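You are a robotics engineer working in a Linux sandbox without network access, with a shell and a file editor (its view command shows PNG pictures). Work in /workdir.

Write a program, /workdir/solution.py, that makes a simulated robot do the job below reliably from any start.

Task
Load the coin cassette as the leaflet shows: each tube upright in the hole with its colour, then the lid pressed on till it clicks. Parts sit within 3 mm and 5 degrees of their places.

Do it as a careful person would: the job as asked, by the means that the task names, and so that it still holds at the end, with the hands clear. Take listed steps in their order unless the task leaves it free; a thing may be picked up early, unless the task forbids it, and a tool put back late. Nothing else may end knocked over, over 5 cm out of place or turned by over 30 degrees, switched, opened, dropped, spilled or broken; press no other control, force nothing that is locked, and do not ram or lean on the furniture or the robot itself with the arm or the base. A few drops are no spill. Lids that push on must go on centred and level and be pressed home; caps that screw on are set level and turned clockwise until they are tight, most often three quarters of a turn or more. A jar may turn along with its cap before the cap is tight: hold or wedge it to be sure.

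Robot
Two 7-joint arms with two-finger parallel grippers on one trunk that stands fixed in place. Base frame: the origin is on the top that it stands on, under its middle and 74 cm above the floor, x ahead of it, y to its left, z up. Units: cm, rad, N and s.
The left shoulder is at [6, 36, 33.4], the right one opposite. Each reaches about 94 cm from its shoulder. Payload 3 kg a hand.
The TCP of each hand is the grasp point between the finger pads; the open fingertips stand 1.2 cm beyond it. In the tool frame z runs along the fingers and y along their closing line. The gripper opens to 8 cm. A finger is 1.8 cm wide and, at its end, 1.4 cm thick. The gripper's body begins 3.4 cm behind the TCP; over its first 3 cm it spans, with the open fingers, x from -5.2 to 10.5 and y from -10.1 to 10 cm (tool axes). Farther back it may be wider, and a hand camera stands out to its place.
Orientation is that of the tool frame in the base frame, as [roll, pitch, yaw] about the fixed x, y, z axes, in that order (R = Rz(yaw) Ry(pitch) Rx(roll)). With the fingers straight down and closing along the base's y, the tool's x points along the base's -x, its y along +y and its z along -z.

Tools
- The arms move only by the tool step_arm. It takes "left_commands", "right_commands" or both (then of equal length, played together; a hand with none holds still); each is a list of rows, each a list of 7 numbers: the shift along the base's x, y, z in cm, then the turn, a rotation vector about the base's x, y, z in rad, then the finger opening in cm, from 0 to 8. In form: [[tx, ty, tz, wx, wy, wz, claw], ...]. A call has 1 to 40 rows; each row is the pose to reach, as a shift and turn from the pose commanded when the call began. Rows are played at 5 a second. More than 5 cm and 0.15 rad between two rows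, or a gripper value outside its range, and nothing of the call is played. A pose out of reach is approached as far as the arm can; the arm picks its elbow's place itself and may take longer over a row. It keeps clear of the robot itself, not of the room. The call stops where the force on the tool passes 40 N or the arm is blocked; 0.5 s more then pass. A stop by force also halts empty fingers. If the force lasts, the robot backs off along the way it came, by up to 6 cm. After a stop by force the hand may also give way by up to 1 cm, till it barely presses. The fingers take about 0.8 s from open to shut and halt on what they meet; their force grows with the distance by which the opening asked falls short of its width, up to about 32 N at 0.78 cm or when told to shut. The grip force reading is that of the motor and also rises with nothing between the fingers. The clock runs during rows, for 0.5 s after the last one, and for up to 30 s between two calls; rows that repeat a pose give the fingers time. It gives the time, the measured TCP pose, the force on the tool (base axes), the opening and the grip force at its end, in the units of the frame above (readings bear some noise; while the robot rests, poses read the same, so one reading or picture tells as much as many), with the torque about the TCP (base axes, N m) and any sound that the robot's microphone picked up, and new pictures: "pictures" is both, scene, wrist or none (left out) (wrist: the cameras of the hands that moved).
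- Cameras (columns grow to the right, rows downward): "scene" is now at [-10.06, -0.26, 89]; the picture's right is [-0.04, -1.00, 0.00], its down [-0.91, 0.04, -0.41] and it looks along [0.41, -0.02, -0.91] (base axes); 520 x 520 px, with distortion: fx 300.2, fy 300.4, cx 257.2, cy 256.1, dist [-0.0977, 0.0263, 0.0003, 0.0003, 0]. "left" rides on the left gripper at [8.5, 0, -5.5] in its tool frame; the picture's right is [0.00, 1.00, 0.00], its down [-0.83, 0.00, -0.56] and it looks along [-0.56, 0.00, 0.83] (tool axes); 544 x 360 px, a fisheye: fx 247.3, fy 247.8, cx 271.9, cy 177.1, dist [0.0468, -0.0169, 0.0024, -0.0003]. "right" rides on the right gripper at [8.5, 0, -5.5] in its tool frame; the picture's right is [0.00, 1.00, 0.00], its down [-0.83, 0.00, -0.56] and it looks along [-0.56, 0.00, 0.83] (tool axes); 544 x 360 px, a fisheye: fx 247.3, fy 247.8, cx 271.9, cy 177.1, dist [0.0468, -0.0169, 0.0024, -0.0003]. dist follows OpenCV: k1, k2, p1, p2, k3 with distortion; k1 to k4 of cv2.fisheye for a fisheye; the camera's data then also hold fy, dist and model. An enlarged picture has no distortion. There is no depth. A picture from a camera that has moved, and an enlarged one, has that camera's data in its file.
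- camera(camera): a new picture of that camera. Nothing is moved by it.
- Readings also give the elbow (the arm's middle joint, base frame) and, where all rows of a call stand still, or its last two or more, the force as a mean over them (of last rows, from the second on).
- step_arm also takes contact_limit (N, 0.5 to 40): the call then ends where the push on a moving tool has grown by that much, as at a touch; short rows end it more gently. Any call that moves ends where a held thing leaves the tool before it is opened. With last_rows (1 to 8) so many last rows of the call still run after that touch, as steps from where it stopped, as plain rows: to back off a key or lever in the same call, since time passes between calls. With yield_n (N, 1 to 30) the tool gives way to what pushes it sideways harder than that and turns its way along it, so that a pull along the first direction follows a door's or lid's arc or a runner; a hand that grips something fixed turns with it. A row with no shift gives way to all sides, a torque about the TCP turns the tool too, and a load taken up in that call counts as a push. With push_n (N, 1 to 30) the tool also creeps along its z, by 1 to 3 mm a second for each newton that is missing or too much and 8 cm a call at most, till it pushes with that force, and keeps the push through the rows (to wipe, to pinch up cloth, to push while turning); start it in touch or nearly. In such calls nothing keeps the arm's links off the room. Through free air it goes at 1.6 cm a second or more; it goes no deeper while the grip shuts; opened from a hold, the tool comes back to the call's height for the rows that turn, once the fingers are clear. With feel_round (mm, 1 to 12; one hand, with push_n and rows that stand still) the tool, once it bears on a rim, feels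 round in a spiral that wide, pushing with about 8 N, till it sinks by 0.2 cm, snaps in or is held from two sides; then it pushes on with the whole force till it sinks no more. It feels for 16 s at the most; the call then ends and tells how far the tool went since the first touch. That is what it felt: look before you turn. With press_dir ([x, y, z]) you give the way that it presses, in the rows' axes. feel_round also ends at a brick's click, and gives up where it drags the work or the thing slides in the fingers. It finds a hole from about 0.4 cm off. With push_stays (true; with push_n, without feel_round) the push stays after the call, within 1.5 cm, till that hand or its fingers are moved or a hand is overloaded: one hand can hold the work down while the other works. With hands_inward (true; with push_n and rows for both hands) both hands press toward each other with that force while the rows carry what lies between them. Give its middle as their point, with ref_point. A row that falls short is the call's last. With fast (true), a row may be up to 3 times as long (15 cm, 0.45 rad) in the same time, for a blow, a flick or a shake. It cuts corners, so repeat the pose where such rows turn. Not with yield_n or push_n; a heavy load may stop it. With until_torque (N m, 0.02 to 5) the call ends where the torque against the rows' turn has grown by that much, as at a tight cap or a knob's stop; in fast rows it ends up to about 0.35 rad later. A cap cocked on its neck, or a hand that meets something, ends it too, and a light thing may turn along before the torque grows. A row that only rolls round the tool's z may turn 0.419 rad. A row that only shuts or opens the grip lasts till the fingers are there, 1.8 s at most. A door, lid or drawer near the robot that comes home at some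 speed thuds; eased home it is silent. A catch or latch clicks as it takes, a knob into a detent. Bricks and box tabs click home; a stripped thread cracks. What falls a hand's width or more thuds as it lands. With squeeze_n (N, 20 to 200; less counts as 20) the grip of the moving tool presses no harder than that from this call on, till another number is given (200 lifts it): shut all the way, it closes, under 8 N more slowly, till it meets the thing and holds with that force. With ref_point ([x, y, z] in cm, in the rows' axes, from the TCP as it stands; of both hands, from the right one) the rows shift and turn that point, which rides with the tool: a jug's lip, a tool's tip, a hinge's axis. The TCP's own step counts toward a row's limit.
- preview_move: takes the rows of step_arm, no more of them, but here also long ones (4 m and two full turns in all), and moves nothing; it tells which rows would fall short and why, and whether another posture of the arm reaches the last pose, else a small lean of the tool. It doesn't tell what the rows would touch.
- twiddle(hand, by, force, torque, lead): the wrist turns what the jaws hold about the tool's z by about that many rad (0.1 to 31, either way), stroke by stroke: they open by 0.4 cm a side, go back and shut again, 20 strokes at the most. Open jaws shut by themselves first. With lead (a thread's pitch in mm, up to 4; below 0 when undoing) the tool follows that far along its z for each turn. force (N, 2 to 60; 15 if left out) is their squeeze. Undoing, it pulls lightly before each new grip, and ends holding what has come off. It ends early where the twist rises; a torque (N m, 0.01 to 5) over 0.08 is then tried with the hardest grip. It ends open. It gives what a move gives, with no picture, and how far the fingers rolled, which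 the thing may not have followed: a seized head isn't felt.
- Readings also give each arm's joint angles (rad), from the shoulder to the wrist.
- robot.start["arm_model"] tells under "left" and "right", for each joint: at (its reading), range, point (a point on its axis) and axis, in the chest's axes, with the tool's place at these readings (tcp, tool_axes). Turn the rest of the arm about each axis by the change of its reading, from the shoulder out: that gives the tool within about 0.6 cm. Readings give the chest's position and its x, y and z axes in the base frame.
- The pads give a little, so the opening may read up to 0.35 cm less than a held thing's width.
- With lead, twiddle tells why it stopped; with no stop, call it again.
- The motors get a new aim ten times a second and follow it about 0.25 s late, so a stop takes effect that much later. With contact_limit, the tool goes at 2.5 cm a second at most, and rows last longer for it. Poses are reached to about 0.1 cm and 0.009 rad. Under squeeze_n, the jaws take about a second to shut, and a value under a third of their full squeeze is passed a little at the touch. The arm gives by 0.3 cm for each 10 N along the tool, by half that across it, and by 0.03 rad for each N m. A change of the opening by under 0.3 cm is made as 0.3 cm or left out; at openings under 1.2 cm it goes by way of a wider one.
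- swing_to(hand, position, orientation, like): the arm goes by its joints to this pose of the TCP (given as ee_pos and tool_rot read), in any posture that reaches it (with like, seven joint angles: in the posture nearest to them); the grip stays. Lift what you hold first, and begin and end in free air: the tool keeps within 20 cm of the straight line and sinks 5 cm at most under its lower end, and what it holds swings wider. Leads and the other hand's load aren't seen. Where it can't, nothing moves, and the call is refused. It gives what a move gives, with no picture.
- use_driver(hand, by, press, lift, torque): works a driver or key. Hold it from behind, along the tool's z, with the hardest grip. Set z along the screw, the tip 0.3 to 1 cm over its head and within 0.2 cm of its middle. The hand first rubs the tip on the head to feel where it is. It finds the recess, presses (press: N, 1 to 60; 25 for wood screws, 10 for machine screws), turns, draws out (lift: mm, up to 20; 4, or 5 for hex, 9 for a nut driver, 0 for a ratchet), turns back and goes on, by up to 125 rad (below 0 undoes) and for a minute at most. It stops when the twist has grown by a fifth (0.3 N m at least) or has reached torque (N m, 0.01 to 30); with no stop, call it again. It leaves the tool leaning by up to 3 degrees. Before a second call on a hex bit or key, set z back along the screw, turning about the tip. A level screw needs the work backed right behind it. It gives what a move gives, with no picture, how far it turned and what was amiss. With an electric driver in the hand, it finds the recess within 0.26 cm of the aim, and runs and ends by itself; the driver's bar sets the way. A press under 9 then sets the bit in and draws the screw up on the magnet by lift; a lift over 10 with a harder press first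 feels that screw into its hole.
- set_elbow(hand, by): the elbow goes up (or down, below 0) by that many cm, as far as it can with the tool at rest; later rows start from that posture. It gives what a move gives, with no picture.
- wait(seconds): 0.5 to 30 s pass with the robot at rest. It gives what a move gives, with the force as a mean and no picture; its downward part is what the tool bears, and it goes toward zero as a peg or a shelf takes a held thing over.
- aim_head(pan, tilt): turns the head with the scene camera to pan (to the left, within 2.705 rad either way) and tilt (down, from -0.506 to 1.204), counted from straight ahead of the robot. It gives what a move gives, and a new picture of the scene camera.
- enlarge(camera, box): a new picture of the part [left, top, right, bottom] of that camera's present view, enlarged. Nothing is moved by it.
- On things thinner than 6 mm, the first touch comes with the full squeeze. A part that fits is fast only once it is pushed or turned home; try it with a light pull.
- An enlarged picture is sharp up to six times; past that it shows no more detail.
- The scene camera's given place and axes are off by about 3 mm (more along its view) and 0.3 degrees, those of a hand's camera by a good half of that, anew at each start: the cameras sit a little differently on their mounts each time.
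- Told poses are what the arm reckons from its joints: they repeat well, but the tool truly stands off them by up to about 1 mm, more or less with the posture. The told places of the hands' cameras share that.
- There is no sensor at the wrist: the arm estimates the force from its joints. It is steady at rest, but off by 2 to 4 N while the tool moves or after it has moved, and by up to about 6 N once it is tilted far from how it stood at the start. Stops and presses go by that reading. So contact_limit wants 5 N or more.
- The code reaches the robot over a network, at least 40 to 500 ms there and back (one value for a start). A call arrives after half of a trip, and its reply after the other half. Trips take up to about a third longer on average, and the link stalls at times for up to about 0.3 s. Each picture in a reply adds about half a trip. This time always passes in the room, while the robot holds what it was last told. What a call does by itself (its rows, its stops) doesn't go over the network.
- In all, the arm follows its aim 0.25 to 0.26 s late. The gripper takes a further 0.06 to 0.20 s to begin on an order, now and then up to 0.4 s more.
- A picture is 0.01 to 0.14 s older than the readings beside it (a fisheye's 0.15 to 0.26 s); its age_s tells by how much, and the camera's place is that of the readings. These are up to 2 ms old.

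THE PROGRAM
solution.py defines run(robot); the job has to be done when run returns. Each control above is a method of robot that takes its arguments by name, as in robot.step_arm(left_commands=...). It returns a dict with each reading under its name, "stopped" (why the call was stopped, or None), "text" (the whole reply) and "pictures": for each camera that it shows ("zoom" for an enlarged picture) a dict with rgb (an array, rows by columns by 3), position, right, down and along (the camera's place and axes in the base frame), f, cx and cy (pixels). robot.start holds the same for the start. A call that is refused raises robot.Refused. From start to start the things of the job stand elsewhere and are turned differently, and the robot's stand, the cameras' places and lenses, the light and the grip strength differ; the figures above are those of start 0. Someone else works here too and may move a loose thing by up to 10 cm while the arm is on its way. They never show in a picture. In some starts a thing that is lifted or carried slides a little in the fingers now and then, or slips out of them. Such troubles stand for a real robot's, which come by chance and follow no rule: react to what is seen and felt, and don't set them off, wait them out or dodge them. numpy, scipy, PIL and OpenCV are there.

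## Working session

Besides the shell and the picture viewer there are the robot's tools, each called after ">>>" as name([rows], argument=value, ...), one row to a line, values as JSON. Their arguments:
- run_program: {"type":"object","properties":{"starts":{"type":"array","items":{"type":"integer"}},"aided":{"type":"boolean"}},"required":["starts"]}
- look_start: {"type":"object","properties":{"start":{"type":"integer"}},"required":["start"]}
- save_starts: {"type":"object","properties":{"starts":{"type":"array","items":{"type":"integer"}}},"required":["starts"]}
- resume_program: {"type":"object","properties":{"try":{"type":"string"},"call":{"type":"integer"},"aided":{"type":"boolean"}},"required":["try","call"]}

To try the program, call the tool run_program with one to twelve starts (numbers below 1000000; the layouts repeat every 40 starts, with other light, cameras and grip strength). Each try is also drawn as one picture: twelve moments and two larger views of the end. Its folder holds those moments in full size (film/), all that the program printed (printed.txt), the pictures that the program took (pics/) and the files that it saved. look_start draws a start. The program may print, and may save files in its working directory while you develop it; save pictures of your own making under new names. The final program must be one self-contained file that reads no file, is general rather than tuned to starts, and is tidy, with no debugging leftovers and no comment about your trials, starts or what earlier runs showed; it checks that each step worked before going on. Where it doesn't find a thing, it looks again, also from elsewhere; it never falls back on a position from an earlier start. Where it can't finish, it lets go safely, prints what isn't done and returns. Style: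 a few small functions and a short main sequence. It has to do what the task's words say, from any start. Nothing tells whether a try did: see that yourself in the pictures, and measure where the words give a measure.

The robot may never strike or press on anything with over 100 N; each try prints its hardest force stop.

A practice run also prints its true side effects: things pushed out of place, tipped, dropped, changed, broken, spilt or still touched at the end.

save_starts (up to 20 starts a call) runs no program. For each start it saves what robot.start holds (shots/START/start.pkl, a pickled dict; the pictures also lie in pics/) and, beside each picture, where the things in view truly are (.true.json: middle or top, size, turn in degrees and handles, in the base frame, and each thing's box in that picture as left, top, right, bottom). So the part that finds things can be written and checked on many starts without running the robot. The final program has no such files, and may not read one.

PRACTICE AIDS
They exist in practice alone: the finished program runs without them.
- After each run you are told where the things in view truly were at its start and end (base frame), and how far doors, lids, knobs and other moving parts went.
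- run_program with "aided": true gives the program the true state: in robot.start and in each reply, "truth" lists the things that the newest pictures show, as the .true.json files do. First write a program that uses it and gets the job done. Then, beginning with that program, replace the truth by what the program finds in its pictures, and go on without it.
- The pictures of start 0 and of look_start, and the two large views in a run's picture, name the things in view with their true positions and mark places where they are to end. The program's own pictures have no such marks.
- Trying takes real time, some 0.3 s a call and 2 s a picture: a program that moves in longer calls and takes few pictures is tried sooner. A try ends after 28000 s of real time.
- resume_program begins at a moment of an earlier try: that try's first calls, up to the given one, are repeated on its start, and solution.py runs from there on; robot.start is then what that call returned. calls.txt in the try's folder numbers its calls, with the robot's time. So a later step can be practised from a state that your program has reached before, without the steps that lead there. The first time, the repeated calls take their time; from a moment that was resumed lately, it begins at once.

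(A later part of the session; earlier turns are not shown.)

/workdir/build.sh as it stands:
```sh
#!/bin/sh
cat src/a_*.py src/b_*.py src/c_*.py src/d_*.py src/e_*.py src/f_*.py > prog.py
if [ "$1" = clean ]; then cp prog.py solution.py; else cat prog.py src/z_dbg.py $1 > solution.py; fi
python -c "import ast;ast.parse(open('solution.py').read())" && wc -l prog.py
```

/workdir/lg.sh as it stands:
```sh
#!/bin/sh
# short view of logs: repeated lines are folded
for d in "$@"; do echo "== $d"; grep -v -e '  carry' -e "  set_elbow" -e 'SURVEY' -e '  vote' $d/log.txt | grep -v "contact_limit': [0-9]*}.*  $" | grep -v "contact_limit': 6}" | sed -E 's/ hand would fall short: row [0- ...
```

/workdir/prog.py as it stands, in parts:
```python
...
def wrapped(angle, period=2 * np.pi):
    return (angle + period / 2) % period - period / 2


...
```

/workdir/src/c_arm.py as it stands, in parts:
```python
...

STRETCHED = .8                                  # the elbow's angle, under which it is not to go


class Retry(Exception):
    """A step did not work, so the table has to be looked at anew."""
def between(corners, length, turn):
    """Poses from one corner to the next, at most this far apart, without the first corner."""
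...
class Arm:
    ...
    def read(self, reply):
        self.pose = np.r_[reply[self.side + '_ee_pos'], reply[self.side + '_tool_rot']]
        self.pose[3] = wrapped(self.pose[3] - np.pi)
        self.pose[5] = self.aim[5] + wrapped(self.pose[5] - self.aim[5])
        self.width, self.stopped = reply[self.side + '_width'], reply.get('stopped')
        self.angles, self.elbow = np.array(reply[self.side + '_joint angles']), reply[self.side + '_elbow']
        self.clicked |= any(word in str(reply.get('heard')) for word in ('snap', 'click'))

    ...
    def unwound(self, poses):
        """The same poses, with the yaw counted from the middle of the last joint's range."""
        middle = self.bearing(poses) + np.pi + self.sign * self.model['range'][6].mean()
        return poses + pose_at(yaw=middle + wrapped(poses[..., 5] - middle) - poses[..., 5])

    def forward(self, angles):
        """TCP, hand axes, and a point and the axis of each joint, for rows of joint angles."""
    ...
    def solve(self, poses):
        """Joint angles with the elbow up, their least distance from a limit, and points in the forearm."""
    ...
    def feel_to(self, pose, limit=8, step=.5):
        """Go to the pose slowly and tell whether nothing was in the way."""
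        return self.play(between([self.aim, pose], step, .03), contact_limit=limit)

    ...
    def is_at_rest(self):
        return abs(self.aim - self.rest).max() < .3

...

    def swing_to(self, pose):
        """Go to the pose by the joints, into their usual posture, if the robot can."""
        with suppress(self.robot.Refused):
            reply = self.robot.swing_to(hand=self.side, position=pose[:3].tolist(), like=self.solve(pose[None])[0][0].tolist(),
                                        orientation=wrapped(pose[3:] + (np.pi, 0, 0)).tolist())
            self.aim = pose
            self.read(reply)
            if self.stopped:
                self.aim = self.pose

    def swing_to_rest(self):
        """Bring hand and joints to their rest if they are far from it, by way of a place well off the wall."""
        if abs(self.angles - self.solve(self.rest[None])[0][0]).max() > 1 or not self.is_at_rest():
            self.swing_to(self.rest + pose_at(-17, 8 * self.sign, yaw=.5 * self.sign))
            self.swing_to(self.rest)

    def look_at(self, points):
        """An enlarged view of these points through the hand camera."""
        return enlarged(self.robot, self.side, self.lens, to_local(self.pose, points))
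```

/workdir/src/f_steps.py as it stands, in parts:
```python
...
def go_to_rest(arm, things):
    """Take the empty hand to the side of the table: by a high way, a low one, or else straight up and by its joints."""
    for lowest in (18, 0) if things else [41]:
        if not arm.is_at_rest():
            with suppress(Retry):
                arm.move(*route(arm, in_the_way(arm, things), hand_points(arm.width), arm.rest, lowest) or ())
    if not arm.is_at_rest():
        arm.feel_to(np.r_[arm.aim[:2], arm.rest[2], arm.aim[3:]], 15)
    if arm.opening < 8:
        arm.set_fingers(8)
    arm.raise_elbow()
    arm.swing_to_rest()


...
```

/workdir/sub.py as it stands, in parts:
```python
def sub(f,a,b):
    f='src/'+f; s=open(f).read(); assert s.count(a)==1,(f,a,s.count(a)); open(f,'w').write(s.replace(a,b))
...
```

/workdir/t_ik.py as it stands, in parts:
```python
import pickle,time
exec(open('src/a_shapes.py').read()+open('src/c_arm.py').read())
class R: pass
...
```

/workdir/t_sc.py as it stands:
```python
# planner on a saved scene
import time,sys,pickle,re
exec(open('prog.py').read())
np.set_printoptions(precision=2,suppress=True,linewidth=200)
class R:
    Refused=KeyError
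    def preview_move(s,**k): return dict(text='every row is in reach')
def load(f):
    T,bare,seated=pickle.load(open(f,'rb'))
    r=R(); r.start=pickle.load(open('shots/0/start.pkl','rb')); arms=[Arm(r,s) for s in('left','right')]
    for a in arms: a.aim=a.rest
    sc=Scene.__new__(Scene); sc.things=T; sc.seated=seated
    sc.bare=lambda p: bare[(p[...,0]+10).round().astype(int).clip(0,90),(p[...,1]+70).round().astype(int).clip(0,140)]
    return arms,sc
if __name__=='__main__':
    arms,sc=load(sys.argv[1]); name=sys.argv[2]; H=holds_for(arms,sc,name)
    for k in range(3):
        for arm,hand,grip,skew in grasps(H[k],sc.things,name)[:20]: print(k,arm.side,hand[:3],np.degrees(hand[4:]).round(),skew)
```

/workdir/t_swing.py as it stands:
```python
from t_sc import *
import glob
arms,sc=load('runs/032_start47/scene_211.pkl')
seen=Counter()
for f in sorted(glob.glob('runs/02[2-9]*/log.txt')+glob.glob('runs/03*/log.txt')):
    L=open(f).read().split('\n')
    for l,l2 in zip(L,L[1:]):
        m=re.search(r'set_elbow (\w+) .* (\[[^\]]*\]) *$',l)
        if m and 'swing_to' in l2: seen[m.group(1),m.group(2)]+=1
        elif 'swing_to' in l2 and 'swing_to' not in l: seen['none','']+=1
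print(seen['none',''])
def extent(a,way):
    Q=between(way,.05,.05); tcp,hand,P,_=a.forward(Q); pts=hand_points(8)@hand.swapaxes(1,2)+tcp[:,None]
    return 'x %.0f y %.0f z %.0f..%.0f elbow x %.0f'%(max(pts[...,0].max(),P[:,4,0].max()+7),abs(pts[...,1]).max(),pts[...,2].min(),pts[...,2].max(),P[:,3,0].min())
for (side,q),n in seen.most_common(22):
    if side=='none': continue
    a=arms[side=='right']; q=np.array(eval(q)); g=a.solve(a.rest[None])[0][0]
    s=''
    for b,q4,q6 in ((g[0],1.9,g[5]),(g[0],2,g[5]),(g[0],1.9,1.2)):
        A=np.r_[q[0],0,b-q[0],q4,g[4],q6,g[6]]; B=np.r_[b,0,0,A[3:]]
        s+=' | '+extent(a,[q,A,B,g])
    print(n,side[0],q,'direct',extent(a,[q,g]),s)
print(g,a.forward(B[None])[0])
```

```bash
cd /workdir && cp -r src src_v5 && cat > e.py <<'EOF'
from sub import *
between('c_arm.py', '    def swing_to(self, pose):', '    def look_at(self, points):', '''    def swing(self, angles):
        """Go to these joint angles in short swings, since a long one may stray from its way."""
        steps = np.linspace(self.angles, angles, int(abs(angles - self.angles).max() / .6) + 2)[1:]
        for step, tcp, hand in zip(steps, *self.forward(steps)[:2]):
            pose = self.unwound(np.r_[tcp, Rotation.from_matrix(hand).as_euler('xyz')])
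            with suppress(self.robot.Refused):
                self.read(self.robot.swing_to(hand=self.side, position=tcp.tolist(), like=step.tolist(),
                                              orientation=wrapped(pose[3:] + (np.pi, 0, 0)).tolist()))
                self.aim = self.pose = self.unwound(self.pose) if self.stopped else pose
                if self.stopped:
                    raise Retry(self.stopped)

    def untwist(self):
        """Bring the joints to their rest. With the upper arm upright, the shoulder turns back without moving the hand."""
        usual = self.solve(self.rest[None])[0][0]
        if abs(self.angles - usual).max() > 1 or not self.is_at_rest():
            for first in (self.angles[0], SIDEWAYS):
                self.swing(np.r_[first, 0, SIDEWAYS - first, 1.9, usual[4:]])
            self.swing(usual)

''')
sub('c_arm.py', '''under which it is not to go
''', '''under which it is not to go
SIDEWAYS = -1.1                                 # the first joint's angle that points an arm away from the table
''')
sub('f_steps.py', '''or else straight up and by its joints."""''', '''or else straight up and across."""''')
sub('f_steps.py', '''    if not arm.is_at_rest():
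        arm.feel_to(np.r_[arm.aim[:2], arm.rest[2], arm.aim[3:]], 15)
''', '''    if not arm.is_at_rest() and arm.feel_to(np.r_[arm.aim[:2], arm.rest[2], arm.aim[3:]], 15):
        arm.feel_to(arm.rest, 15)
''')
sub('f_steps.py', 'arm.swing_to_rest()', 'arm.untwist()')
EOF
python e.py && cat sub.py && ./build.sh && grep -n -A28 'def swing' prog.py
```

```text
def sub(f,a,b):
    f='src/'+f; s=open(f).read(); assert s.count(a)==1,(f,a,s.count(a)); open(f,'w').write(s.replace(a,b))
def between(f,a,b,new):
    f='src/'+f; s=open(f).read(); i=s.index(a); j=s.index(b,i) if b else len(s); open(f,'w').write(s[:i]+new+s[j:])
1224 prog.py
556:    def swing(self, angles):
557-        """Go to these joint angles in short swings, since a long one may stray from its way."""
558-        steps = np.linspace(self.angles, angles, int(abs(angles - self.angles).max() / .6) + 2)[1:]
559-        for step, tcp, hand in zip(steps, *self.forward(steps)[:2]):
560-            pose = self.unwound(np.r_[tcp, Rotation.from_matrix(hand).as_euler('xyz')])
561-            with suppress(self.robot.Refused):
562-                self.read(self.robot.swing_to(hand=self.side, position=tcp.tolist(), like=step.tolist(),
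563-                                              orientation=wrapped(pose[3:] + (np.pi, 0, 0)).tolist()))
564-                self.aim = self.pose = self.unwound(self.pose) if self.stopped else pose
565-                if self.stopped:
566-                    raise Retry(self.stopped)
567-
568-    def untwist(self):
569-        """Bring the joints to their rest. With the upper arm upright, the shoulder turns back without moving the hand."""
570-        usual = self.solve(self.rest[None])[0][0]
571-        if abs(self.angles - usual).max() > 1 or not self.is_at_rest():
572-            for first in (self.angles[0], SIDEWAYS):
573-                self.swing(np.r_[first, 0, SIDEWAYS - first, 1.9, usual[4:]])
574-            self.swing(usual)
575-
576-    def look_at(self, points):
577-        """An enlarged view of these points through the hand camera."""
578-        return enlarged(self.robot, self.side, self.lens, to_local(self.pose, points))
579-
580-
581-# ---------------------------------------------------------------- the table
582-
583-UP = pose_at(z=1)
584-CHANCE = np.random.default_rng(1)               # so that a second attempt differs from the first
```

```bash
cd /workdir && ls runs | tail -8; grep -n -e swing_to -e set_elbow runs/036_start45/log.txt | cut -c1-200; grep -n -e swing_to runs/036_start45/calls.txt | cut -c1-100
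```

```text
034_start47
035_start47
036_start45
036_start48
036_start53
036_start64
036_start87
036_start94
1:[5 7s]   set_elbow left 11.3 [-2.9, 33.99, 64.79] [-0.5, -0.5, -0.3, 2.3, -0.1, 1.4, -2.4] 
2:[9 13s]   set_elbow right 10.1 [-3.9, -35.1, 64.49] [-0.4, -0.5, -0.4, 2.3, -0.1, 1.4, -2.3] 
157:[271 541s]   set_elbow right 1.8 [-1.82, -33.11, 64.99] [-0.6, -0.5, -0.3, 2.3, -0.0, 1.4, -2.4] 
312:[545 1134s]   set_elbow left 5.4 [-3.1, 34.5, 64.7] [-0.5, -0.5, -0.4, 2.3, -0.1, 1.4, -2.4] 
466:[756 1612s]   set_elbow right 3.9 [0.7, -38.0, 65.59] [1.1, -0.3, 0.5, 3.0, 0.5, 1.1, -3.0] 
500:[954 1935s]   set_elbow right 3.8 [-2.03, -33.2, 65.0] [-0.6, -0.5, -0.3, 2.3, -0.0, 1.4, -2.4] 
504:[965 1972s]   set_elbow right 8.1 [12.79, -7.91, 48.6] [-1.7, -0.9, 2.6, 1.4, 0.5, 1.0, 1.3] 
511:[988 2016s]   set_elbow right 20 [-12.99, -48.41, 56.9] [-2.8, 0.9, 2.3, 2.3, -0.5, 1.6, -1.9] 
512:[989 2018s]   LEANT swing_to the right wrist leant on something, up to 141 N
513:[989 2018s]   swing_to right 0 [7.69, -49.49, 63.11] [-2.1, 0.4, 1.8, 2.0, -0.6, 1.7, -1.6] stopped (right hand): the arm was blocked (hand on something outside); the commanded pose 
514:[990 2020s]   swing_to right 0 [1.23, -30.59, 65.29] [-0.9, -0.5, -0.0, 2.3, 0.1, 1.4, -2.5] 
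518:[1003 2060s]   set_elbow right 1.4 [1.9, -23.4, 63.3] [-0.7, -0.2, 2.2, 2.5, 0.3, 0.6, -3.0] 
525:[1028 2107s]   set_elbow right 20 [-12.81, -48.42, 57.1] [-2.8, 0.9, 2.3, 2.3, -0.5, 1.6, -1.9] 
526:[1029 2109s]   swing_to right 0 [4.1, -29.3, 65.3] [-1.4, -0.5, -0.1, 2.3, 0.1, 1.4, -2.5] 
527:[1030 2110s]   swing_to right 0 [1.09, -30.69, 65.28] [-0.9, -0.5, -0.0, 2.3, 0.1, 1.4, -2.5] 
989:989 1189.6 s swing_to
990:990 1193.3 s swing_to
1029:1029 1279.9 s swing_to
1030:1030 1281.5 s swing_to
```

```bash
cd /workdir && W=170 ./lg.sh runs/036_start45 | grep -v -e preview -e ' more$' | head -120
```

```text
== runs/036_start45
[250] PLAN blue right grip [ 2.25 0. -1.58 0. -0.96 0. ] top 23 STAND [39. 30. 5.24]
[525] PLAN green left grip [ 0. 0. -2.75 0. 0. 0. ] top 23 STAND [42. 15. 3.14]
[671] PLAN lid left grip [ 4. 0. -0.7 0. 0. 0. ] top 18 STAND [39. 42. 3.14]
[752] PLAN purple right grip [ 1.75 0. -2.5 0. -0.61 0. ] top 17 SEAT 
[816] PLAN yellow right grip [ 1.29 -0. -2.76 0. -0.44 0. ] top 16 SEAT 
[878] PLAN green left grip [ 0. 0. -3.05 0. 0. 0. ] top 22 SEAT 
[928] PLAN orange right grip [-0.79 0. -2.95 0. 0.26 0. ] top 16 SEAT 
[962] PLAN blue right grip [ 0. 0. -3.05 0. 0. 0. ] top 18 SEAT 
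[989] LEANT swing_to the right wrist leant on something, up to 141 N
[989] swing_to right 0 [7.69, -49.49, 63.11] [-2.1, 0.4, 1.8, 2.0, -0.6, 1.7, -1.6] stopped (right hand): the arm was blocked (hand on something outside)
[990] swing_to right 0 [1.23, -30.59, 65.29] [-0.9, -0.5, -0.0, 2.3, 0.1, 1.4, -2.5] 
[999] PLAN red right grip [ 0. 0. -3.05 0. 0. 0. ] top 15 SEAT 
[1014] fit frame [25.354, -14.494, 0.0, 0.0, 0.0, 1.178] -> [25.128, -14.496, -0.111, 0.005, 0.003, 1.185] q [0.62, 0.64, 0.64, 0.64, 0.64, 0.64, 0.64, 0.64, 0.33, 0.64] 
[1029] swing_to right 0 [4.1, -29.3, 65.3] [-1.4, -0.5, -0.1, 2.3, 0.1, 1.4, -2.5] 
[1030] swing_to right 0 [1.09, -30.69, 65.28] [-0.9, -0.5, -0.0, 2.3, 0.1, 1.4, -2.5] 
[1037] PLAN lid left grip [ 0. 0. -0.7 0. 0. 0. ] top 19 SEAT 
[1050] fit frame [25.343, -14.5, 0.0, 0.0, 0.0, 1.182] -> [25.042, -14.585, 0.03, 0.001, -0.001, 1.178] q [0.61, 0.63, 0.62, 0.62, 0.62, 0.62, 0.61, 0.62, 0.62, 0.62] col
[1051] fit lid [0.0, 0.0, -0.7, 0.0, 0.0, 0.0] -> [-0.02, 0.117, -0.617, -0.0, -0.002, 0.001] q [0.75, 0.75, 0.75, 0.4, 0.38, 0.33] col 0.33
[1056] step left {'contact_limit': 22} [24.8, -14.5, 13.36] F [-1.9, 2.7, -1.6] w 4.17 the force on the tool changed by as much as was asked; the snap
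[1066] END
```

>>> resume_program(try="036_start45", call=988)

```text
start 45: the program ran to its end; ended at 1381 s after 95 calls; force stops 0; side effects: none; picture: runs/037_start45/film.png
truly, at the start (base frame, cm): cassette frame middle [25.2, -14.5, 6.4], turned 68.0 degrees; two euro tube middle [1.1, -16.0, 5.3], turned -53.0 degrees; one euro tube middle [28.1, 17.2, 5.3], turned 91.0 degrees; fifty cent tube middle [33.0, -33.3, 5.3], turned 180.0 degrees; twenty cent tube middle [10.8, 6.9, 6.0], turned -71.0 degrees; ten cent tube middle [22.4, -34.2, 6.0], turned -99.0 degrees; five cent tube middle [11.6, 11.7, 6.0], turned -82.0 degrees; cassette lid middle [10.3, -13.0, 0.8], turned -82.0 degrees; leaflet middle [47.5, -19.4, 13.3], turned -88.0 degrees; tube stand middle [22.4, -39.0, 1.4], turned -90.0 degrees
truly, at the end (base frame, cm): cassette frame middle [25.2, -14.5, 6.4], turned 68.0 degrees; two euro tube middle [21.2, -23.2, 6.5], turned -47.0 degrees; one euro tube middle [22.7, -19.6, 6.5], turned 136.0 degrees; fifty cent tube middle [24.1, -16.1, 6.5], turned -140.0 degrees; twenty cent tube middle [25.5, -12.6, 6.5], turned -57.0 degrees; ten cent tube middle [27.0, -9.1, 6.5], turned -37.0 degrees; five cent tube middle [28.4, -5.6, 6.5], turned -84.0 degrees; cassette lid middle [24.8, -14.4, 12.7], turned -112.0 degrees
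done
```

```bash
cd /workdir && grep -n -e swing_to -e set_elbow -e LEANT runs/037_start45/log.txt | cut -c1-200; grep -n -e swing_to runs/037_start45/calls.txt | cut -c1-100
```

```text
1:[2 842s]   set_elbow right 8.3 [-13.0, -48.4, 56.9] [-2.8, 0.9, 2.3, 2.3, -0.5, 1.6, -1.9] 
2:[3 843s]   swing_to right 0 [-3.8, -48.01, 62.1] [-2.8, 0.5, 2.0, 2.1, -0.3, 1.5, -2.2] 
3:[4 844s]   swing_to right 0 [9.4, -43.5, 64.99] [-2.7, 0.0, 1.6, 1.9, 0.1, 1.4, -2.5] 
4:[5 845s]   swing_to right 0 [9.6, -43.5, 65.01] [-2.6, 0.0, 1.5, 1.9, 0.1, 1.4, -2.5] 
5:[6 846s]   swing_to right 0 [9.71, -43.4, 65.01] [-2.0, 0.0, 0.9, 1.9, 0.1, 1.4, -2.5] 
6:[7 848s]   swing_to right 0 [9.71, -43.4, 65.01] [-2.0, 0.0, 0.9, 1.9, 0.1, 1.4, -2.5] 
7:[8 849s]   swing_to right 0 [9.2, -35.7, 65.9] [-1.4, -0.2, 0.4, 2.1, 0.1, 1.4, -2.5] 
8:[9 850s]   swing_to right 0 [1.1, -30.8, 65.3] [-0.9, -0.5, -0.1, 2.3, 0.1, 1.4, -2.5] 
12:[22 890s]   set_elbow right 1.5 [2.39, -23.51, 63.31] [-0.8, -0.2, 2.3, 2.5, 0.3, 0.6, -3.1] 
19:[46 933s]   set_elbow right 16.8 [-12.7, -48.1, 57.2] [-2.9, 0.9, 2.3, 2.3, -0.5, 1.6, -1.9] 
20:[47 934s]   swing_to right 0 [-3.69, -47.9, 62.2] [-2.8, 0.5, 2.0, 2.1, -0.3, 1.5, -2.2] 
21:[48 935s]   swing_to right 0 [9.29, -43.61, 65.0] [-2.7, 0.0, 1.6, 1.9, 0.1, 1.4, -2.5] 
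22:[49 936s]   swing_to right 0 [9.61, -43.49, 64.98] [-2.6, 0.0, 1.5, 1.9, 0.1, 1.4, -2.5] 
23:[50 937s]   swing_to right 0 [9.61, -43.49, 64.98] [-2.1, 0.0, 1.0, 1.9, 0.1, 1.4, -2.5] 
24:[51 939s]   swing_to right 0 [9.71, -43.5, 65.01] [-2.1, 0.0, 1.0, 1.9, 0.1, 1.4, -2.5] 
25:[52 940s]   swing_to right 0 [10.6, -38.39, 65.58] [-1.7, -0.1, 0.6, 2.0, 0.1, 1.4, -2.5] 
26:[53 941s]   swing_to right 0 [7.8, -33.18, 65.9] [-1.3, -0.3, 0.3, 2.2, 0.1, 1.4, -2.5] 
27:[54 942s]   swing_to right 0 [1.2, -30.68, 65.3] [-0.9, -0.5, -0.0, 2.3, 0.1, 1.4, -2.5] 
39:[88 1045s]   set_elbow left 1.3 [-2.4, 33.8, 64.9] [-0.6, -0.5, -0.3, 2.3, -0.0, 1.4, -2.4] 
994:994 1188.5 s swing_to
995:995 1190.1 s swing_to
996:996 1192.2 s swing_to
997:997 1194.7 s swing_to
998:998 1197.0 s swing_to
999:999 1198.8 s swing_to
1000:1000 1200.5 s swing_to
1038:1038 1279.1 s swing_to
1039:1039 1280.7 s swing_to
1040:1040 1282.8 s swing_to
1041:1041 1285.4 s swing_to
1042:1042 1287.9 s swing_to
1043:1043 1289.5 s swing_to
1044:1044 1290.8 s swing_to
1045:1045 1292.3 s swing_to
```

View /workdir/runs/037_start45/film.png

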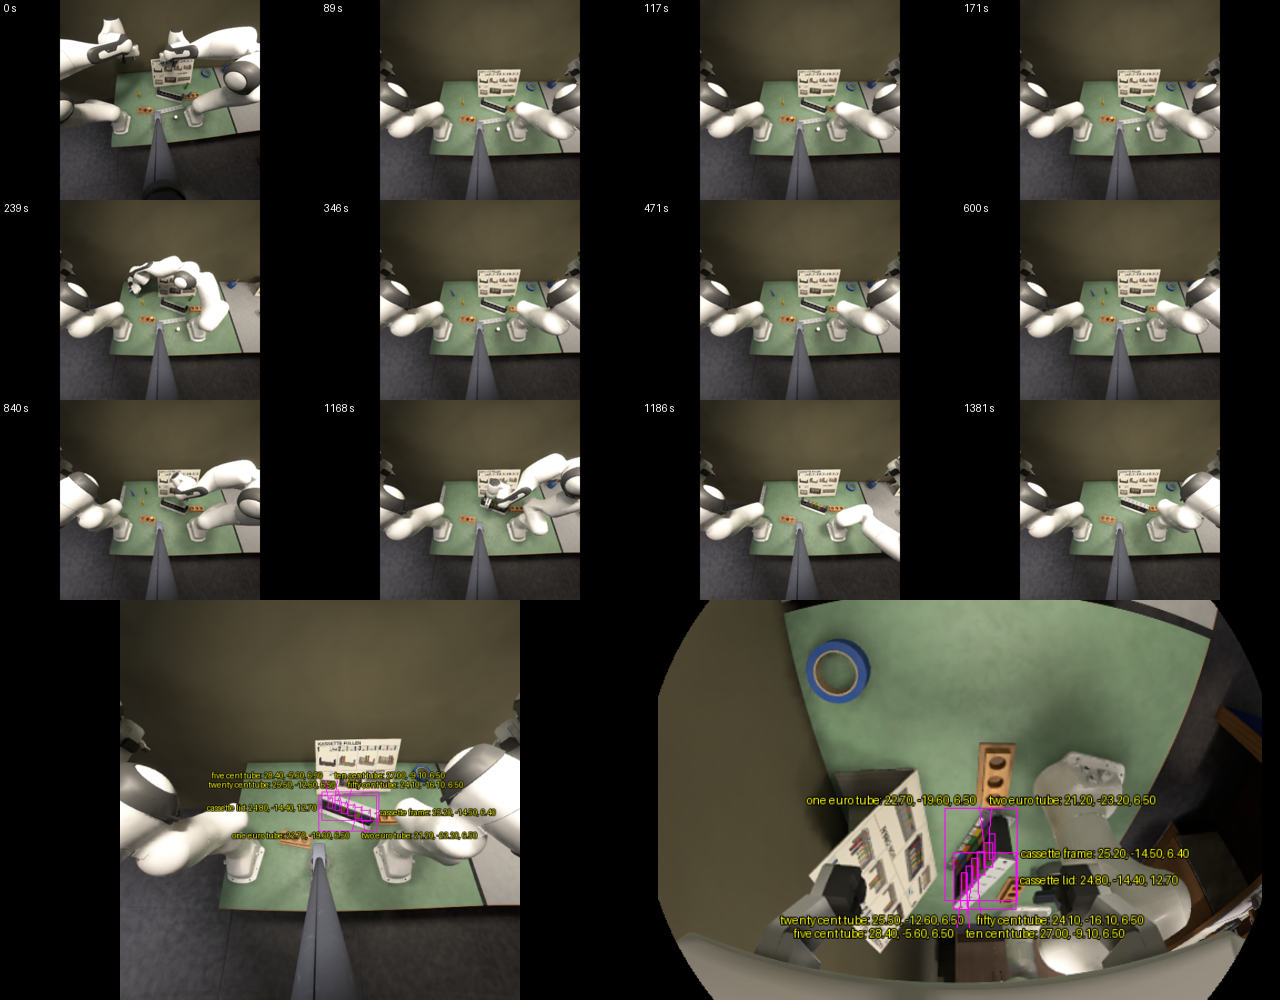

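```bash
cd /workdir && export OMP_NUM_THREADS=1 && sed -i 's/for b,q4,q6 in .*/for b,q4,q6 in ((-1.1,1.9,g[5]),(-1.2,1.9,g[5]),(-1.3,1.9,g[5])):/; s/\[q,A,B,g\]/[q,A,g]/' t_swing.py && timeout 300 python t_swing.py | head -7
```

```text
4
28 l [-2.9  0.9  2.3  2.3 -0.5  1.6 -1.9] direct x 50 y 80 z 16..71 elbow x -13  | x 44 y 94 z 33..71 elbow x -12 | x 42 y 96 z 33..71 elbow x -12 | x 41 y 98 z 34..71 elbow x -12
26 r [-2.9  0.9  2.3  2.3 -0.5  1.6 -1.9] direct x 50 y 80 z 16..71 elbow x -13  | x 44 y 94 z 33..71 elbow x -12 | x 42 y 96 z 33..71 elbow x -12 | x 41 y 98 z 34..71 elbow x -12
25 r [-2.8  0.9  2.2  2.3 -0.5  1.6 -1.9] direct x 50 y 80 z 16..71 elbow x -11  | x 44 y 94 z 33..71 elbow x -11 | x 42 y 96 z 33..71 elbow x -11 | x 42 y 98 z 32..71 elbow x -11
23 r [-2.8  0.9  2.3  2.3 -0.5  1.6 -1.9] direct x 52 y 79 z 16..71 elbow x -11  | x 45 y 94 z 33..71 elbow x -11 | x 44 y 96 z 34..71 elbow x -11 | x 44 y 98 z 33..71 elbow x -11
22 l [-2.8  0.9  2.2  2.3 -0.5  1.6 -1.9] direct x 50 y 80 z 16..71 elbow x -11  | x 44 y 94 z 33..71 elbow x -11 | x 42 y 96 z 33..71 elbow x -11 | x 42 y 98 z 32..71 elbow x -11
8 l [-2.8  0.9  2.3  2.3 -0.5  1.6 -1.9] direct x 52 y 79 z 16..71 elbow x -11  | x 45 y 94 z 33..71 elbow x -11 | x 44 y 96 z 34..71 elbow x -11 | x 44 y 98 z 33..71 elbow x -11
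```

```bash
cd /workdir && cat > e.py <<'EOF'
from sub import *
between('c_arm.py', '    def untwist(self):', '    def look_at(self, points):', '''    def untwist(self):
        """Bring the joints to their rest by way of an upright upper arm, which keeps the hand high and at the side."""
        usual, first = self.solve(self.rest[None])[0][0], self.angles[0]
        if abs(self.angles - usual).max() > 1 or not self.is_at_rest():
            self.swing(np.r_[first, 0, SIDEWAYS - first, 1.9, usual[4:]])
            self.swing(usual)

''')
EOF
python e.py && ./build.sh && for d in runs/02[6-9]* runs/03[2-6]*; do n=${d##*start}; echo "$((n%40)) $(grep -m1 SURVEY $d/log.txt | sed 's/.*wall //') $d $(tail -1 $d/log.txt | cut -c1-20)"; done | sort -n -k2 | head -60
```

```text
1223 prog.py
7  runs/033_start47 
7  runs/035_start47 
5 59.5 runs/026_start5 [501 1169s] END
5 60.75 runs/036_start45 [1066 2231s] END
19 64.5 runs/028_start59 [862 1979s] END
19 64.5 runs/032_start99 [370 997s] END
10 65.3499999999998 runs/032_start50 [393 1036s] END
16 69.5 runs/028_start56 [446 933s] END
27 69.5 runs/029_start67 [388 846s] END
8 69.5 runs/026_start8 [879 1801s] END
8 69.5 runs/036_start48 [414 1235s] END
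18 70.75 runs/028_start58 [703 1459s] END
29 70.75 runs/029_start69 [953 1995s] END
13 73.25 runs/036_start53 [389 1203s] END
11 74.5 runs/027_start51 [295 728s] END
12 74.5 runs/027_start52 [420 951s] END
13 74.5 runs/026_start13 [519 1072s] END
14 74.5 runs/028_start54 [374 767s] END
14 74.5 runs/036_start94 [345 1067s] END
15 74.5 runs/028_start55 [381 839s] END
2 74.5 runs/027_start42 [292 820s] END
20 74.5 runs/028_start60 [434 920s] END
22 74.5 runs/029_start62 [390 762s] END
23 74.5 runs/029_start63 [785 1643s] END
24 74.5 runs/026_start24 [489 1354s] END
24 74.5 runs/036_start64 [432 1323s] END
26 74.5 runs/032_start66 [416 1087s] END
28 74.5 runs/032_start68 [346 919s] END
3 74.5 runs/027_start43 [496 1073s] END
4 74.5 runs/032_start44 [343 979s] END
6 74.5 runs/026_start6 [429 895s] END
7 74.5 runs/032_start47 [838 2357s] END
7 74.5 runs/034_start47 [157 1043s] END
7 74.5 runs/036_start87 [468 1138s] END
9 74.5 runs/027_start49 [389 899s] END
1 75.75 runs/027_start41 [343 814s] END
21 75.75 runs/029_start61 [375 896s] END
25 75.75 runs/029_start65 [575 1076s] END
7 75.75 runs/026_start7 [1102 2759s] ENDgrep: runs/035_start47/log.txt: No such file or directory
tail: cannot open 'runs/035_start47/log.txt' for reading: No such file or directory
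```

>>> run_program(starts=[85,139,90,80,97,109])

```text
start 85: the program ran to its end; ended at 1125 s after 621 calls; force stops 0; side effects: none; picture: runs/038_start85/film.png
truly, at the start (base frame, cm): cassette frame middle [25.2, -14.5, 6.4], turned 68.0 degrees; two euro tube middle [1.0, -16.0, 5.3], turned -53.0 degrees; one euro tube middle [28.2, 17.2, 5.3], turned 91.0 degrees; fifty cent tube middle [32.9, -33.3, 5.3], turned 180.0 degrees; twenty cent tube middle [10.8, 6.9, 6.0], turned -71.0 degrees; ten cent tube middle [22.4, -34.2, 6.0], turned -99.0 degrees; five cent tube middle [11.6, 11.7, 6.0], turned -82.0 degrees; cassette lid middle [10.3, -13.0, 0.8], turned -82.0 degrees; leaflet middle [47.5, -19.5, 13.3], turned -88.0 degrees
truly, at the end (base frame, cm): cassette frame middle [25.2, -14.5, 6.4], turned 68.0 degrees; two euro tube middle [21.2, -23.2, 6.5], turned -44.0 degrees; one euro tube middle [22.7, -19.7, 6.5], turned 95.0 degrees; fifty cent tube middle [24.1, -16.1, 6.5], turned 46.0 degrees; twenty cent tube middle [25.6, -12.6, 6.5], turned -86.0 degrees; ten cent tube middle [27.0, -9.1, 6.5], turned 8.0 degrees; five cent tube middle [28.4, -5.6, 6.5], turned -127.0 degrees; cassette lid middle [24.8, -14.4, 12.7], turned -112.0 degrees
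stopped in row 8 (right hand): the held thing left the tool; the commanded pose is now the measured one
stopped in row 7 (left hand): the held thing left the tool; the commanded pose is now the measured one
done

start 139: the program ran to its end; ended at 1090 s after 558 calls; force stops 0; side effects: none; picture: runs/038_start139/film.png
truly, at the start (base frame, cm): cassette frame middle [25.6, -7.5, 6.4], turned -89.0 degrees; two euro tube middle [36.6, -12.4, 5.3], turned -97.0 degrees; one euro tube middle [13.9, 11.6, 5.3], turned -38.0 degrees; fifty cent tube middle [14.6, -26.9, 5.3], turned -68.0 degrees; twenty cent tube middle [34.0, 13.9, 6.0], turned -67.0 degrees; ten cent tube middle [32.6, -28.4, 6.0], turned -96.0 degrees; five cent tube middle [34.4, 18.7, 6.0], turned -78.0 degrees; cassette lid middle [15.8, -8.1, 0.8], turned -88.0 degrees; leaflet middle [50.4, -0.8, 13.3], turned -90.0 degrees; tube stand middle [34.4, 18.7, 1.4], turned -95.0 degrees; tube stand middle [32.8, -33.2, 1.4], turned -87.0 degrees
truly, at the end (base frame, cm): cassette frame middle [25.6, -7.5, 6.4], turned -89.0 degrees; two euro tube middle [25.8, 2.0, 6.5], turned 168.0 degrees; one euro tube middle [25.9, -1.8, 6.5], turned -29.0 degrees; fifty cent tube middle [26.0, -5.6, 6.5], turned -171.0 degrees; twenty cent tube middle [26.0, -9.4, 6.5], turned -62.0 degrees; ten cent tube middle [26.1, -13.2, 6.5], turned -90.0 degrees; five cent tube middle [26.2, -17.0, 6.5], turned -19.0 degrees; cassette lid middle [26.0, -7.5, 12.7], turned 91.0 degrees
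stopped in row 4 (right hand): the held thing left the tool; the commanded pose is now the measured one
stopped in row 5 (right hand): the held thing left the tool; the commanded pose is now the measured one
lid: something is in the way of the fingers
done

start 90: the program ran to its end; ended at 711 s after 358 calls; force stops 0; side effects: none; picture: runs/038_start90/film.png
truly, at the start (base frame, cm): cassette frame middle [24.9, -6.5, 6.4], turned -92.0 degrees; two euro tube middle [36.4, -11.8, 5.3], turned -3.0 degrees; one euro tube middle [27.3, 16.9, 5.3], turned -165.0 degrees; fifty cent tube middle [5.2, -14.6, 5.3], turned 72.0 degrees; twenty cent tube middle [36.3, 18.2, 6.0], turned -55.0 degrees; ten cent tube middle [30.9, -28.7, 6.0], turned -108.0 degrees; five cent tube middle [35.7, 23.0, 6.0], turned -66.0 degrees; cassette lid middle [14.8, -4.1, 0.8], turned -94.0 degrees; leaflet middle [51.9, -11.8, 13.3], turned -92.0 degrees; tube stand middle [35.7, 23.0, 1.4], turned -83.0 degrees
truly, at the end (base frame, cm): cassette frame middle [24.9, -6.5, 6.4], turned -92.0 degrees; two euro tube middle [25.7, 3.0, 6.5], turned 85.0 degrees; one euro tube middle [25.6, -0.9, 6.5], turned 44.0 degrees; fifty cent tube middle [25.4, -4.6, 6.5], turned 109.0 degrees; twenty cent tube middle [25.2, -8.5, 6.5], turned -65.0 degrees; ten cent tube middle [25.1, -12.2, 6.5], turned -106.0 degrees; five cent tube middle [24.9, -16.0, 6.5], turned -2.0 degrees; cassette lid middle [25.3, -6.5, 12.7], turned -93.0 degrees
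done

start 80: the program ran to its end; ended at 693 s after 360 calls; force stops 0; side effects: none; picture: runs/038_start80/film.png
truly, at the start (base frame, cm): cassette frame middle [40.1, -1.0, 6.4], turned -79.0 degrees; two euro tube middle [46.9, -29.9, 5.3], turned 19.0 degrees; one euro tube middle [22.0, 12.2, 5.3], turned 63.0 degrees; fifty cent tube middle [12.0, -25.4, 5.3], turned 38.0 degrees; twenty cent tube middle [42.7, 23.2, 6.0], turned -66.0 degrees; ten cent tube middle [24.5, -24.4, 6.0], turned -101.0 degrees; five cent tube middle [43.0, 28.0, 6.0], turned -77.0 degrees; cassette lid middle [18.9, -6.2, 0.8], turned -123.0 degrees; tube stand middle [43.0, 28.0, 1.4], turned -94.0 degrees; masking tape middle [65.8, -48.0, 1.3], turned -90.0 degrees; leaflet middle [58.9, -3.5, 13.3], turned -91.0 degrees
truly, at the end (base frame, cm): cassette frame middle [40.1, -1.0, 6.4], turned -79.0 degrees; two euro tube middle [38.7, 8.4, 6.5], turned 48.0 degrees; one euro tube middle [39.4, 4.7, 6.5], turned 46.0 degrees; fifty cent tube middle [40.2, 1.0, 6.5], turned -178.0 degrees; twenty cent tube middle [40.9, -2.7, 6.5], turned -66.0 degrees; ten cent tube middle [41.6, -6.5, 6.5], turned -63.0 degrees; five cent tube middle [42.3, -10.2, 6.5], turned 45.0 degrees; cassette lid middle [40.5, -0.9, 12.7], turned -79.0 degrees
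done

start 97: the program ran to its end; ended at 704 s after 330 calls; force stops 0; side effects: none; picture: runs/038_start97/film.png
truly, at the start (base frame, cm): cassette frame middle [45.5, 2.6, 6.4], turned 85.0 degrees; two euro tube middle [48.1, -36.3, 5.3], turned 30.0 degrees; one euro tube middle [22.7, 28.8, 5.3], turned -107.0 degrees; fifty cent tube middle [16.7, -28.7, 5.3], turned -52.0 degrees; twenty cent tube middle [26.0, 3.5, 6.0], turned -41.0 degrees; ten cent tube middle [35.3, -29.8, 6.0], turned -90.0 degrees; five cent tube middle [24.3, 8.0, 6.0], turned -52.0 degrees; cassette lid middle [23.6, -9.2, 0.8], turned 1.0 degrees; leaflet middle [62.2, -10.0, 13.3], turned -90.0 degrees
truly, at the end (base frame, cm): cassette frame middle [45.5, 2.6, 6.4], turned 85.0 degrees; two euro tube middle [44.3, -6.8, 6.5], turned 64.0 degrees; one euro tube middle [44.6, -3.0, 6.5], turned 92.0 degrees; fifty cent tube middle [45.0, 0.7, 6.5], turned -124.0 degrees; twenty cent tube middle [45.2, 4.6, 6.5], turned -64.0 degrees; ten cent tube middle [45.6, 8.4, 6.5], turned -102.0 degrees; five cent tube middle [45.9, 12.1, 6.5], turned -49.0 degrees; cassette lid middle [45.1, 2.7, 12.7], turned 85.0 degrees
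done

start 109: the program ran to its end; ended at 786 s after 351 calls; force stops 0; side effects: none; picture: runs/038_start109/film.png
truly, at the start (base frame, cm): cassette frame middle [33.8, -15.0, 6.4], turned -74.0 degrees; two euro tube middle [12.3, -22.2, 5.3], turned 179.0 degrees; one euro tube middle [22.3, 2.8, 5.3], turned 145.0 degrees; fifty cent tube middle [38.7, -39.9, 5.3], turned -15.0 degrees; twenty cent tube middle [37.4, 5.3, 6.0], turned -58.0 degrees; five cent tube middle [37.1, 10.0, 6.0], turned -69.0 degrees; cassette lid middle [19.7, -15.4, 0.8], turned -90.0 degrees; leaflet middle [56.3, -12.2, 13.3], turned -84.0 degrees; tube stand middle [37.1, 10.0, 1.4], turned -86.0 degrees; masking tape middle [60.8, -63.0, 1.3], turned -90.0 degrees
truly, at the end (base frame, cm): cassette frame middle [33.8, -15.0, 6.4], turned -74.0 degrees; two euro tube middle [31.5, -5.7, 6.5], turned 117.0 degrees; one euro tube middle [32.6, -9.4, 6.5], turned -115.0 degrees; fifty cent tube middle [33.7, -13.0, 6.5], turned -20.0 degrees; twenty cent tube middle [34.7, -16.7, 6.5], turned -67.0 degrees; ten cent tube middle [35.8, -20.3, 6.5], turned -101.0 degrees; five cent tube middle [36.8, -24.0, 6.5], turned -25.0 degrees; cassette lid middle [34.2, -14.9, 12.7], turned -74.0 degrees
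done
```

```bash
cd /workdir; grep -c LEANT runs/038*/log.txt; grep -h LEANT runs/038*/log.txt; grep -c swing_to runs/038*/log.txt; W=200 ./lg.sh runs/038_start139 | grep -v -e preview -e ' more$' -e swing_to | head -60; grep -h swing_to runs/038*/log.txt | cut -c1-120 | head -30
```

```text
runs/038_start109/log.txt:0
runs/038_start139/log.txt:0
runs/038_start80/log.txt:0
runs/038_start85/log.txt:0
runs/038_start90/log.txt:0
runs/038_start97/log.txt:1
[319 916s]   LEANT step_arm the left tool went since the first touch: [0.0, -0.26, -0.87]
runs/038_start109/log.txt:5
runs/038_start139/log.txt:25
runs/038_start80/log.txt:15
runs/038_start85/log.txt:0
runs/038_start90/log.txt:12
runs/038_start97/log.txt:15
== runs/038_start139
[17] PLAN purple left grip [ 0. 0. -3.05 0. 0. 0. ] top 15 SEAT 
[57] PLAN yellow right grip [ 0. 0. -3.05 0. 0. 0. ] top 15 SEAT 
[67] step right {} [14.01, 11.61, 12.03] F [0.0, 1.0, -1.0] w 0.0 the held thing left the tool
[67] RETRY the held thing left the tool
[94] PLAN yellow right grip [ 0. 0. -3.05 0. 0. 0. ] top 15 SEAT 
[137] PLAN green right grip [ 2.58 0. -2.42 0. -0.96 0. ] top 41 STAND [ 51. -33. 4.71]
[167] PLAN green right grip [ 0. 0. -3.05 0. 0. 0. ] top 15 SEAT 
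[201] PLAN orange right grip [ 0. 0. -3.05 0. 0. 0. ] top 15 SEAT 
[214] fit frame [25.742, -7.982, 0.0, 0.0, 0.0, 4.735] -> [25.667, -7.376, 0.129, 0.006, -0.001, 4.734] q [0.53, 0.67, 0.52, 0.67, 0.68, 0.52, 0.67, 0.68, 0.52, 0.67] col 0.50
[241] PLAN blue left grip [ 0. 0. -3.05 0. 0. 0. ] top 15 SEAT 
[303] PLAN red right grip [-0.79 -0. -2.95 0. 0.26 0. ] top 16 SEAT 
[313] step right {} [34.41, 18.85, 15.06] F [-0.4, 0.9, -1.1] w 0.0 the held thing left the tool
[313] RETRY the held thing left the tool
[372] PLAN red right grip [-0.79 -0. -2.95 0. 0.26 0. ] top 16 SEAT 
[416] PLAN lid left grip [-7.44 8.73 1.01 0. 0.5 2.12] top 14 DRAG [15.44 6.36 4.74]
[422] RETRY lid: something is in the way of the fingers
[451] PLAN lid left grip [ -4.73 -10.42 -0.47 0. 0.5 1.34] top 14 DRAG [15.47 7.29 4.74]
[460] step left {'push_n': 8, 'press_dir': [0, 0, -1]} [14.46, -19.11, 3.09] F [-0.2, 1.8, 5.1] w 0.0 
[461] step left {'push_n': 8, 'press_dir': [0, 0, -1]} [14.04, -4.2, 3.08] F [0.9, -1.2, 8.8] w 0.0 
[496] PLAN lid right grip [-3.63 -0. -1.9 0. -0.26 0. ] top 8 STAND [39. 39. 5.24]
[527] PLAN lid left grip [ 0. 0. -0.7 0. 0. 0. ] top 19 SEAT 
[541] fit lid [0.0, 0.0, -0.7, 0.0, 0.0, 0.0] -> [-0.023, -0.067, -1.321, 0.0, -0.003, -0.001] q [0.32, 0.63, 0.69, 0.69, 0.66, 0.42] col 0.35
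[546] step left {'contact_limit': 22} [26.01, -7.35, 13.74] F [0.2, 1.5, 1.7] w 4.12 the force on the tool changed by as much as was asked; the snap
[558] END
[140 396s]   swing_to right 0 [-3.71, -48.1, 62.1] [-2.8, 0.5, 2.0, 2.1, -0.3, 1.5, -2.2] 
[141 397s]   swing_to right 0 [9.6, -43.38, 65.01] [-2.7, 0.0, 1.6, 1.9, 0.1, 1.4, -2.5] 
[142 398s]   swing_to right 0 [12.0, -39.41, 65.31] [-2.0, -0.1, 1.0, 2.0, 0.1, 1.4, -2.5] 
[143 399s]   swing_to right 0 [9.41, -33.2, 65.79] [-1.4, -0.3, 0.5, 2.2, 0.1, 1.4, -2.5] 
[144 400s]   swing_to right 0 [1.21, -30.7, 65.31] [-0.9, -0.5, -0.0, 2.3, 0.1, 1.4, -2.5] 
[45 142s]   swing_to left 0 [-3.63, 48.0, 62.19] [-2.8, 0.5, 2.0, 2.1, -0.3, 1.5, -2.2] 
[46 142s]   swing_to left 0 [9.8, 43.32, 65.02] [-2.7, -0.0, 1.6, 1.9, 0.1, 1.4, -2.5] 
[47 143s]   swing_to left 0 [12.1, 39.2, 65.32] [-2.0, -0.1, 1.0, 2.0, 0.1, 1.4, -2.5] 
[48 144s]   swing_to left 0 [9.4, 33.2, 65.81] [-1.4, -0.3, 0.5, 2.2, 0.1, 1.4, -2.5] 
[49 145s]   swing_to left 0 [1.19, 30.7, 65.3] [-0.9, -0.5, -0.0, 2.3, 0.1, 1.4, -2.5] 
[228 727s]   swing_to right 0 [-3.81, -48.2, 62.09] [-2.8, 0.5, 2.0, 2.1, -0.3, 1.5, -2.2] 
[229 728s]   swing_to right 0 [10.1, -43.2, 64.99] [-2.7, -0.0, 1.6, 1.9, 0.1, 1.4, -2.5] 
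[230 730s]   swing_to right 0 [12.1, -39.11, 65.3] [-2.0, -0.1, 1.0, 2.0, 0.1, 1.4, -2.5] 
[231 731s]   swing_to right 0 [9.29, -33.1, 65.8] [-1.4, -0.3, 0.5, 2.2, 0.1, 1.4, -2.5] 
[232 732s]   swing_to right 0 [1.1, -30.68, 65.31] [-0.9, -0.5, -0.0, 2.3, 0.1, 1.4, -2.5] 
[322 908s]   swing_to right 0 [-3.7, -48.01, 62.21] [-2.8, 0.5, 2.0, 2.1, -0.3, 1.5, -2.2] 
[323 909s]   swing_to right 0 [10.01, -43.22, 64.99] [-2.7, -0.0, 1.6, 1.9, 0.1, 1.4, -2.5] 
[324 910s]   swing_to right 0 [13.3, -38.41, 65.2] [-2.2, -0.2, 1.1, 2.0, 0.1, 1.4, -2.5] 
[325 911s]   swing_to right 0 [9.31, -33.09, 65.8] [-1.4, -0.3, 0.5, 2.2, 0.1, 1.4, -2.5] 
[326 913s]   swing_to right 0 [1.31, -30.7, 65.31] [-0.9, -0.5, -0.0, 2.3, 0.1, 1.4, -2.5] 
[399 1052s]   swing_to right 0 [-3.7, -47.9, 62.21] [-2.8, 0.5, 2.0, 2.1, -0.3, 1.5, -2.2] 
[400 1053s]   swing_to right 0 [10.0, -43.31, 65.0] [-2.7, -0.0, 1.6, 1.9, 0.1, 1.4, -2.5] 
[401 1054s]   swing_to right 0 [13.51, -38.4, 65.11] [-2.2, -0.2, 1.1, 2.0, 0.1, 1.4, -2.6] 
[402 1055s]   swing_to right 0 [9.39, -33.11, 65.82] [-1.4, -0.3, 0.5, 2.2, 0.1, 1.4, -2.5] 
[403 1056s]   swing_to right 0 [1.19, -30.7, 65.31] [-0.9, -0.5, -0.0, 2.3, 0.1, 1.4, -2.5] 
[469 1234s]   swing_to left 0 [-3.59, 48.1, 62.2] [-2.8, 0.5, 2.0, 2.1, -0.3, 1.5, -2.2] 
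[470 1234s]   swing_to left 0 [9.89, 43.29, 65.01] [-2.7, -0.0, 1.6, 1.9, 0.1, 1.4, -2.5] 
[471 1235s]   swing_to left 0 [13.61, 38.41, 65.1] [-2.2, -0.2, 1.1, 2.0, 0.1, 1.4, -2.6] 
[472 1236s]   swing_to left 0 [9.4, 33.2, 65.81] [-1.5, -0.3, 0.5, 2.2, 0.1, 1.4, -2.5] 
[473 1237s]   swing_to left 0 [1.1, 30.71, 65.29] [-0.9, -0.5, -0.0, 2.3, 0.1, 1.4, -2.5] 
```

```bash
cd /workdir && grep -E '^\[(41[0-9]|42[0-3]|45[1-9]|46[0-2]) ' runs/038_start139/log.txt | cut -c1-330; echo; grep -E '^\[(31[0-9]|32[0-3]) ' runs/038_start97/log.txt | cut -c1-260
```

```text
[416 1103s] PLAN lid left there [30.   66.   42.    0.    0.15  1.57] [22.   24.   42.    0.   -0.17  2.09] [14.17  2.44 23.    0.   -0.5   2.62] [14.17  2.44 14.    0.   -0.5   2.62] grip [-7.44  8.73  1.01  0.    0.5   2.12] top 14 DRAG [15.44  6.36  4.74]
[416 1103s]   carry [14.17  2.44  3.48  0.   -0.5   2.62] [13.73 17.43  3.48  0.   -0.5   2.62] [13.73 17.43 14.    0.   -0.5   2.62]
[420 1112s]   fit lid [15.872, -8.632, 0.8, 0.0, 0.0, 4.741] -> [15.58, -7.883, 0.528, 0.0, 0.0, 4.741] q [0.81, 0.81, 0.81, 0.81, 0.81, 0.81, 0.81, 0.81, 0.81, 0.81] col 0.78
[422 1117s]   step left {'contact_limit': 8} [13.91, 3.16, 4.41] F [0.1, 2.5, 3.2] w 0.0 stopped in row 21 (left hand): the force on the tool changed by as much as was asked; the  
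[422 1117s] RETRY lid: something is in the way of the fingers
[451 1200s] PLAN lid left there [30.   66.   42.    0.    0.15  1.57] [32.   40.   42.    0.   -0.17  2.49] [ 14.8  -18.79  18.     0.    -0.5    3.4 ] [ 14.8  -18.79  14.     0.    -0.5    3.4 ] grip [ -4.73 -10.42  -0.47   0.     0.5    1.34] top 14 DRAG [15.47  7.29  4.74]
[451 1200s]   carry [ 14.8  -18.79   3.48   0.    -0.5    3.4 ] [14.38 -3.8   3.48  0.   -0.5   3.4 ] [14.38 -3.8  14.    0.   -0.5   3.4 ]
[455 1206s]   set_elbow left 2.4 [7.5, 17.3, 60.11] [-1.5, -0.4, 2.8, 2.1, 0.9, 0.9, 0.9] 
[456 1210s]   fit lid [15.898, -7.704, 0.8, 0.0, 0.0, 4.741] -> [15.539, -7.993, 0.673, 0.0, 0.0, 4.742] q [0.74, 0.76, 0.76, 0.73, 0.76, 0.74, 0.73, 0.76, 0.76, 0.76] col 0.79
[458 1216s]   step left {'contact_limit': 8} [14.43, -19.11, 3.79] F [0.0, 2.1, 2.2] w 0.0  
[459 1217s]   step left {'contact_limit': 6} [14.52, -19.1, 3.08] F [-0.6, 1.8, 2.7] w 0.0 stopped in row 10 (left hand): the force on the tool changed by as much as was asked; the  
[460 1219s]   step left {'push_n': 8, 'press_dir': [0, 0, -1]} [14.46, -19.11, 3.09] F [-0.2, 1.8, 5.1] w 0.0  
[461 1225s]   step left {'push_n': 8, 'press_dir': [0, 0, -1]} [14.04, -4.2, 3.08] F [0.9, -1.2, 8.8] w 0.0  

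[312 881s]   step left {'contact_limit': 15} [31.81, 4.25, 18.82] F [-0.7, -1.9, 1.2] w 4.16  
[313 889s]   fit frame [45.637, 2.808, 0.0, 0.0, 0.0, 1.475] -> [45.511, 2.731, 0.028, -0.001, 0.003, 1.492] q [0.54, 0.63, 0.63, 0.63, 0.62, 0.62, 0.62, 0.63, 0.63, 0.63] col 0.82
[314 898s]   fit lid [0.0, 0.0, -0.7, 0.0, 0.0, 0.0] -> [-0.019, 0.017, -0.553, 0.001, -0.002, -0.003] q [0.77, 0.75, 0.77, 0.45, 0.36, 0.35] col 0.51
[318 909s]   step left {'contact_limit': 8} [45.13, 2.87, 14.34] F [0.3, -0.2, 3.8] w 4.16 stopped in row 18 (left hand): the force on the tool changed by as much as was asked; the  
[319 916s]   step left {'push_n': 10, 'press_dir': [0, 0, -1], 'feel_round': 3} [45.11, 2.61, 13.47] F [0.1, -0.8, 3.6] w 4.16 stopped in row 6 (left hand): it sank and bears again, or is held from two sides; the comm 
[319 916s]   LEANT step_arm the left tool went since the first touch: [0.0, -0.26, -0.87]
[320 921s]   step left {'contact_limit': 22} [45.09, 2.56, 13.33] F [0.9, -0.4, -1.5] w 4.16 stopped in row 14 (left hand): the force on the tool changed by as much as was asked; the  snap
```

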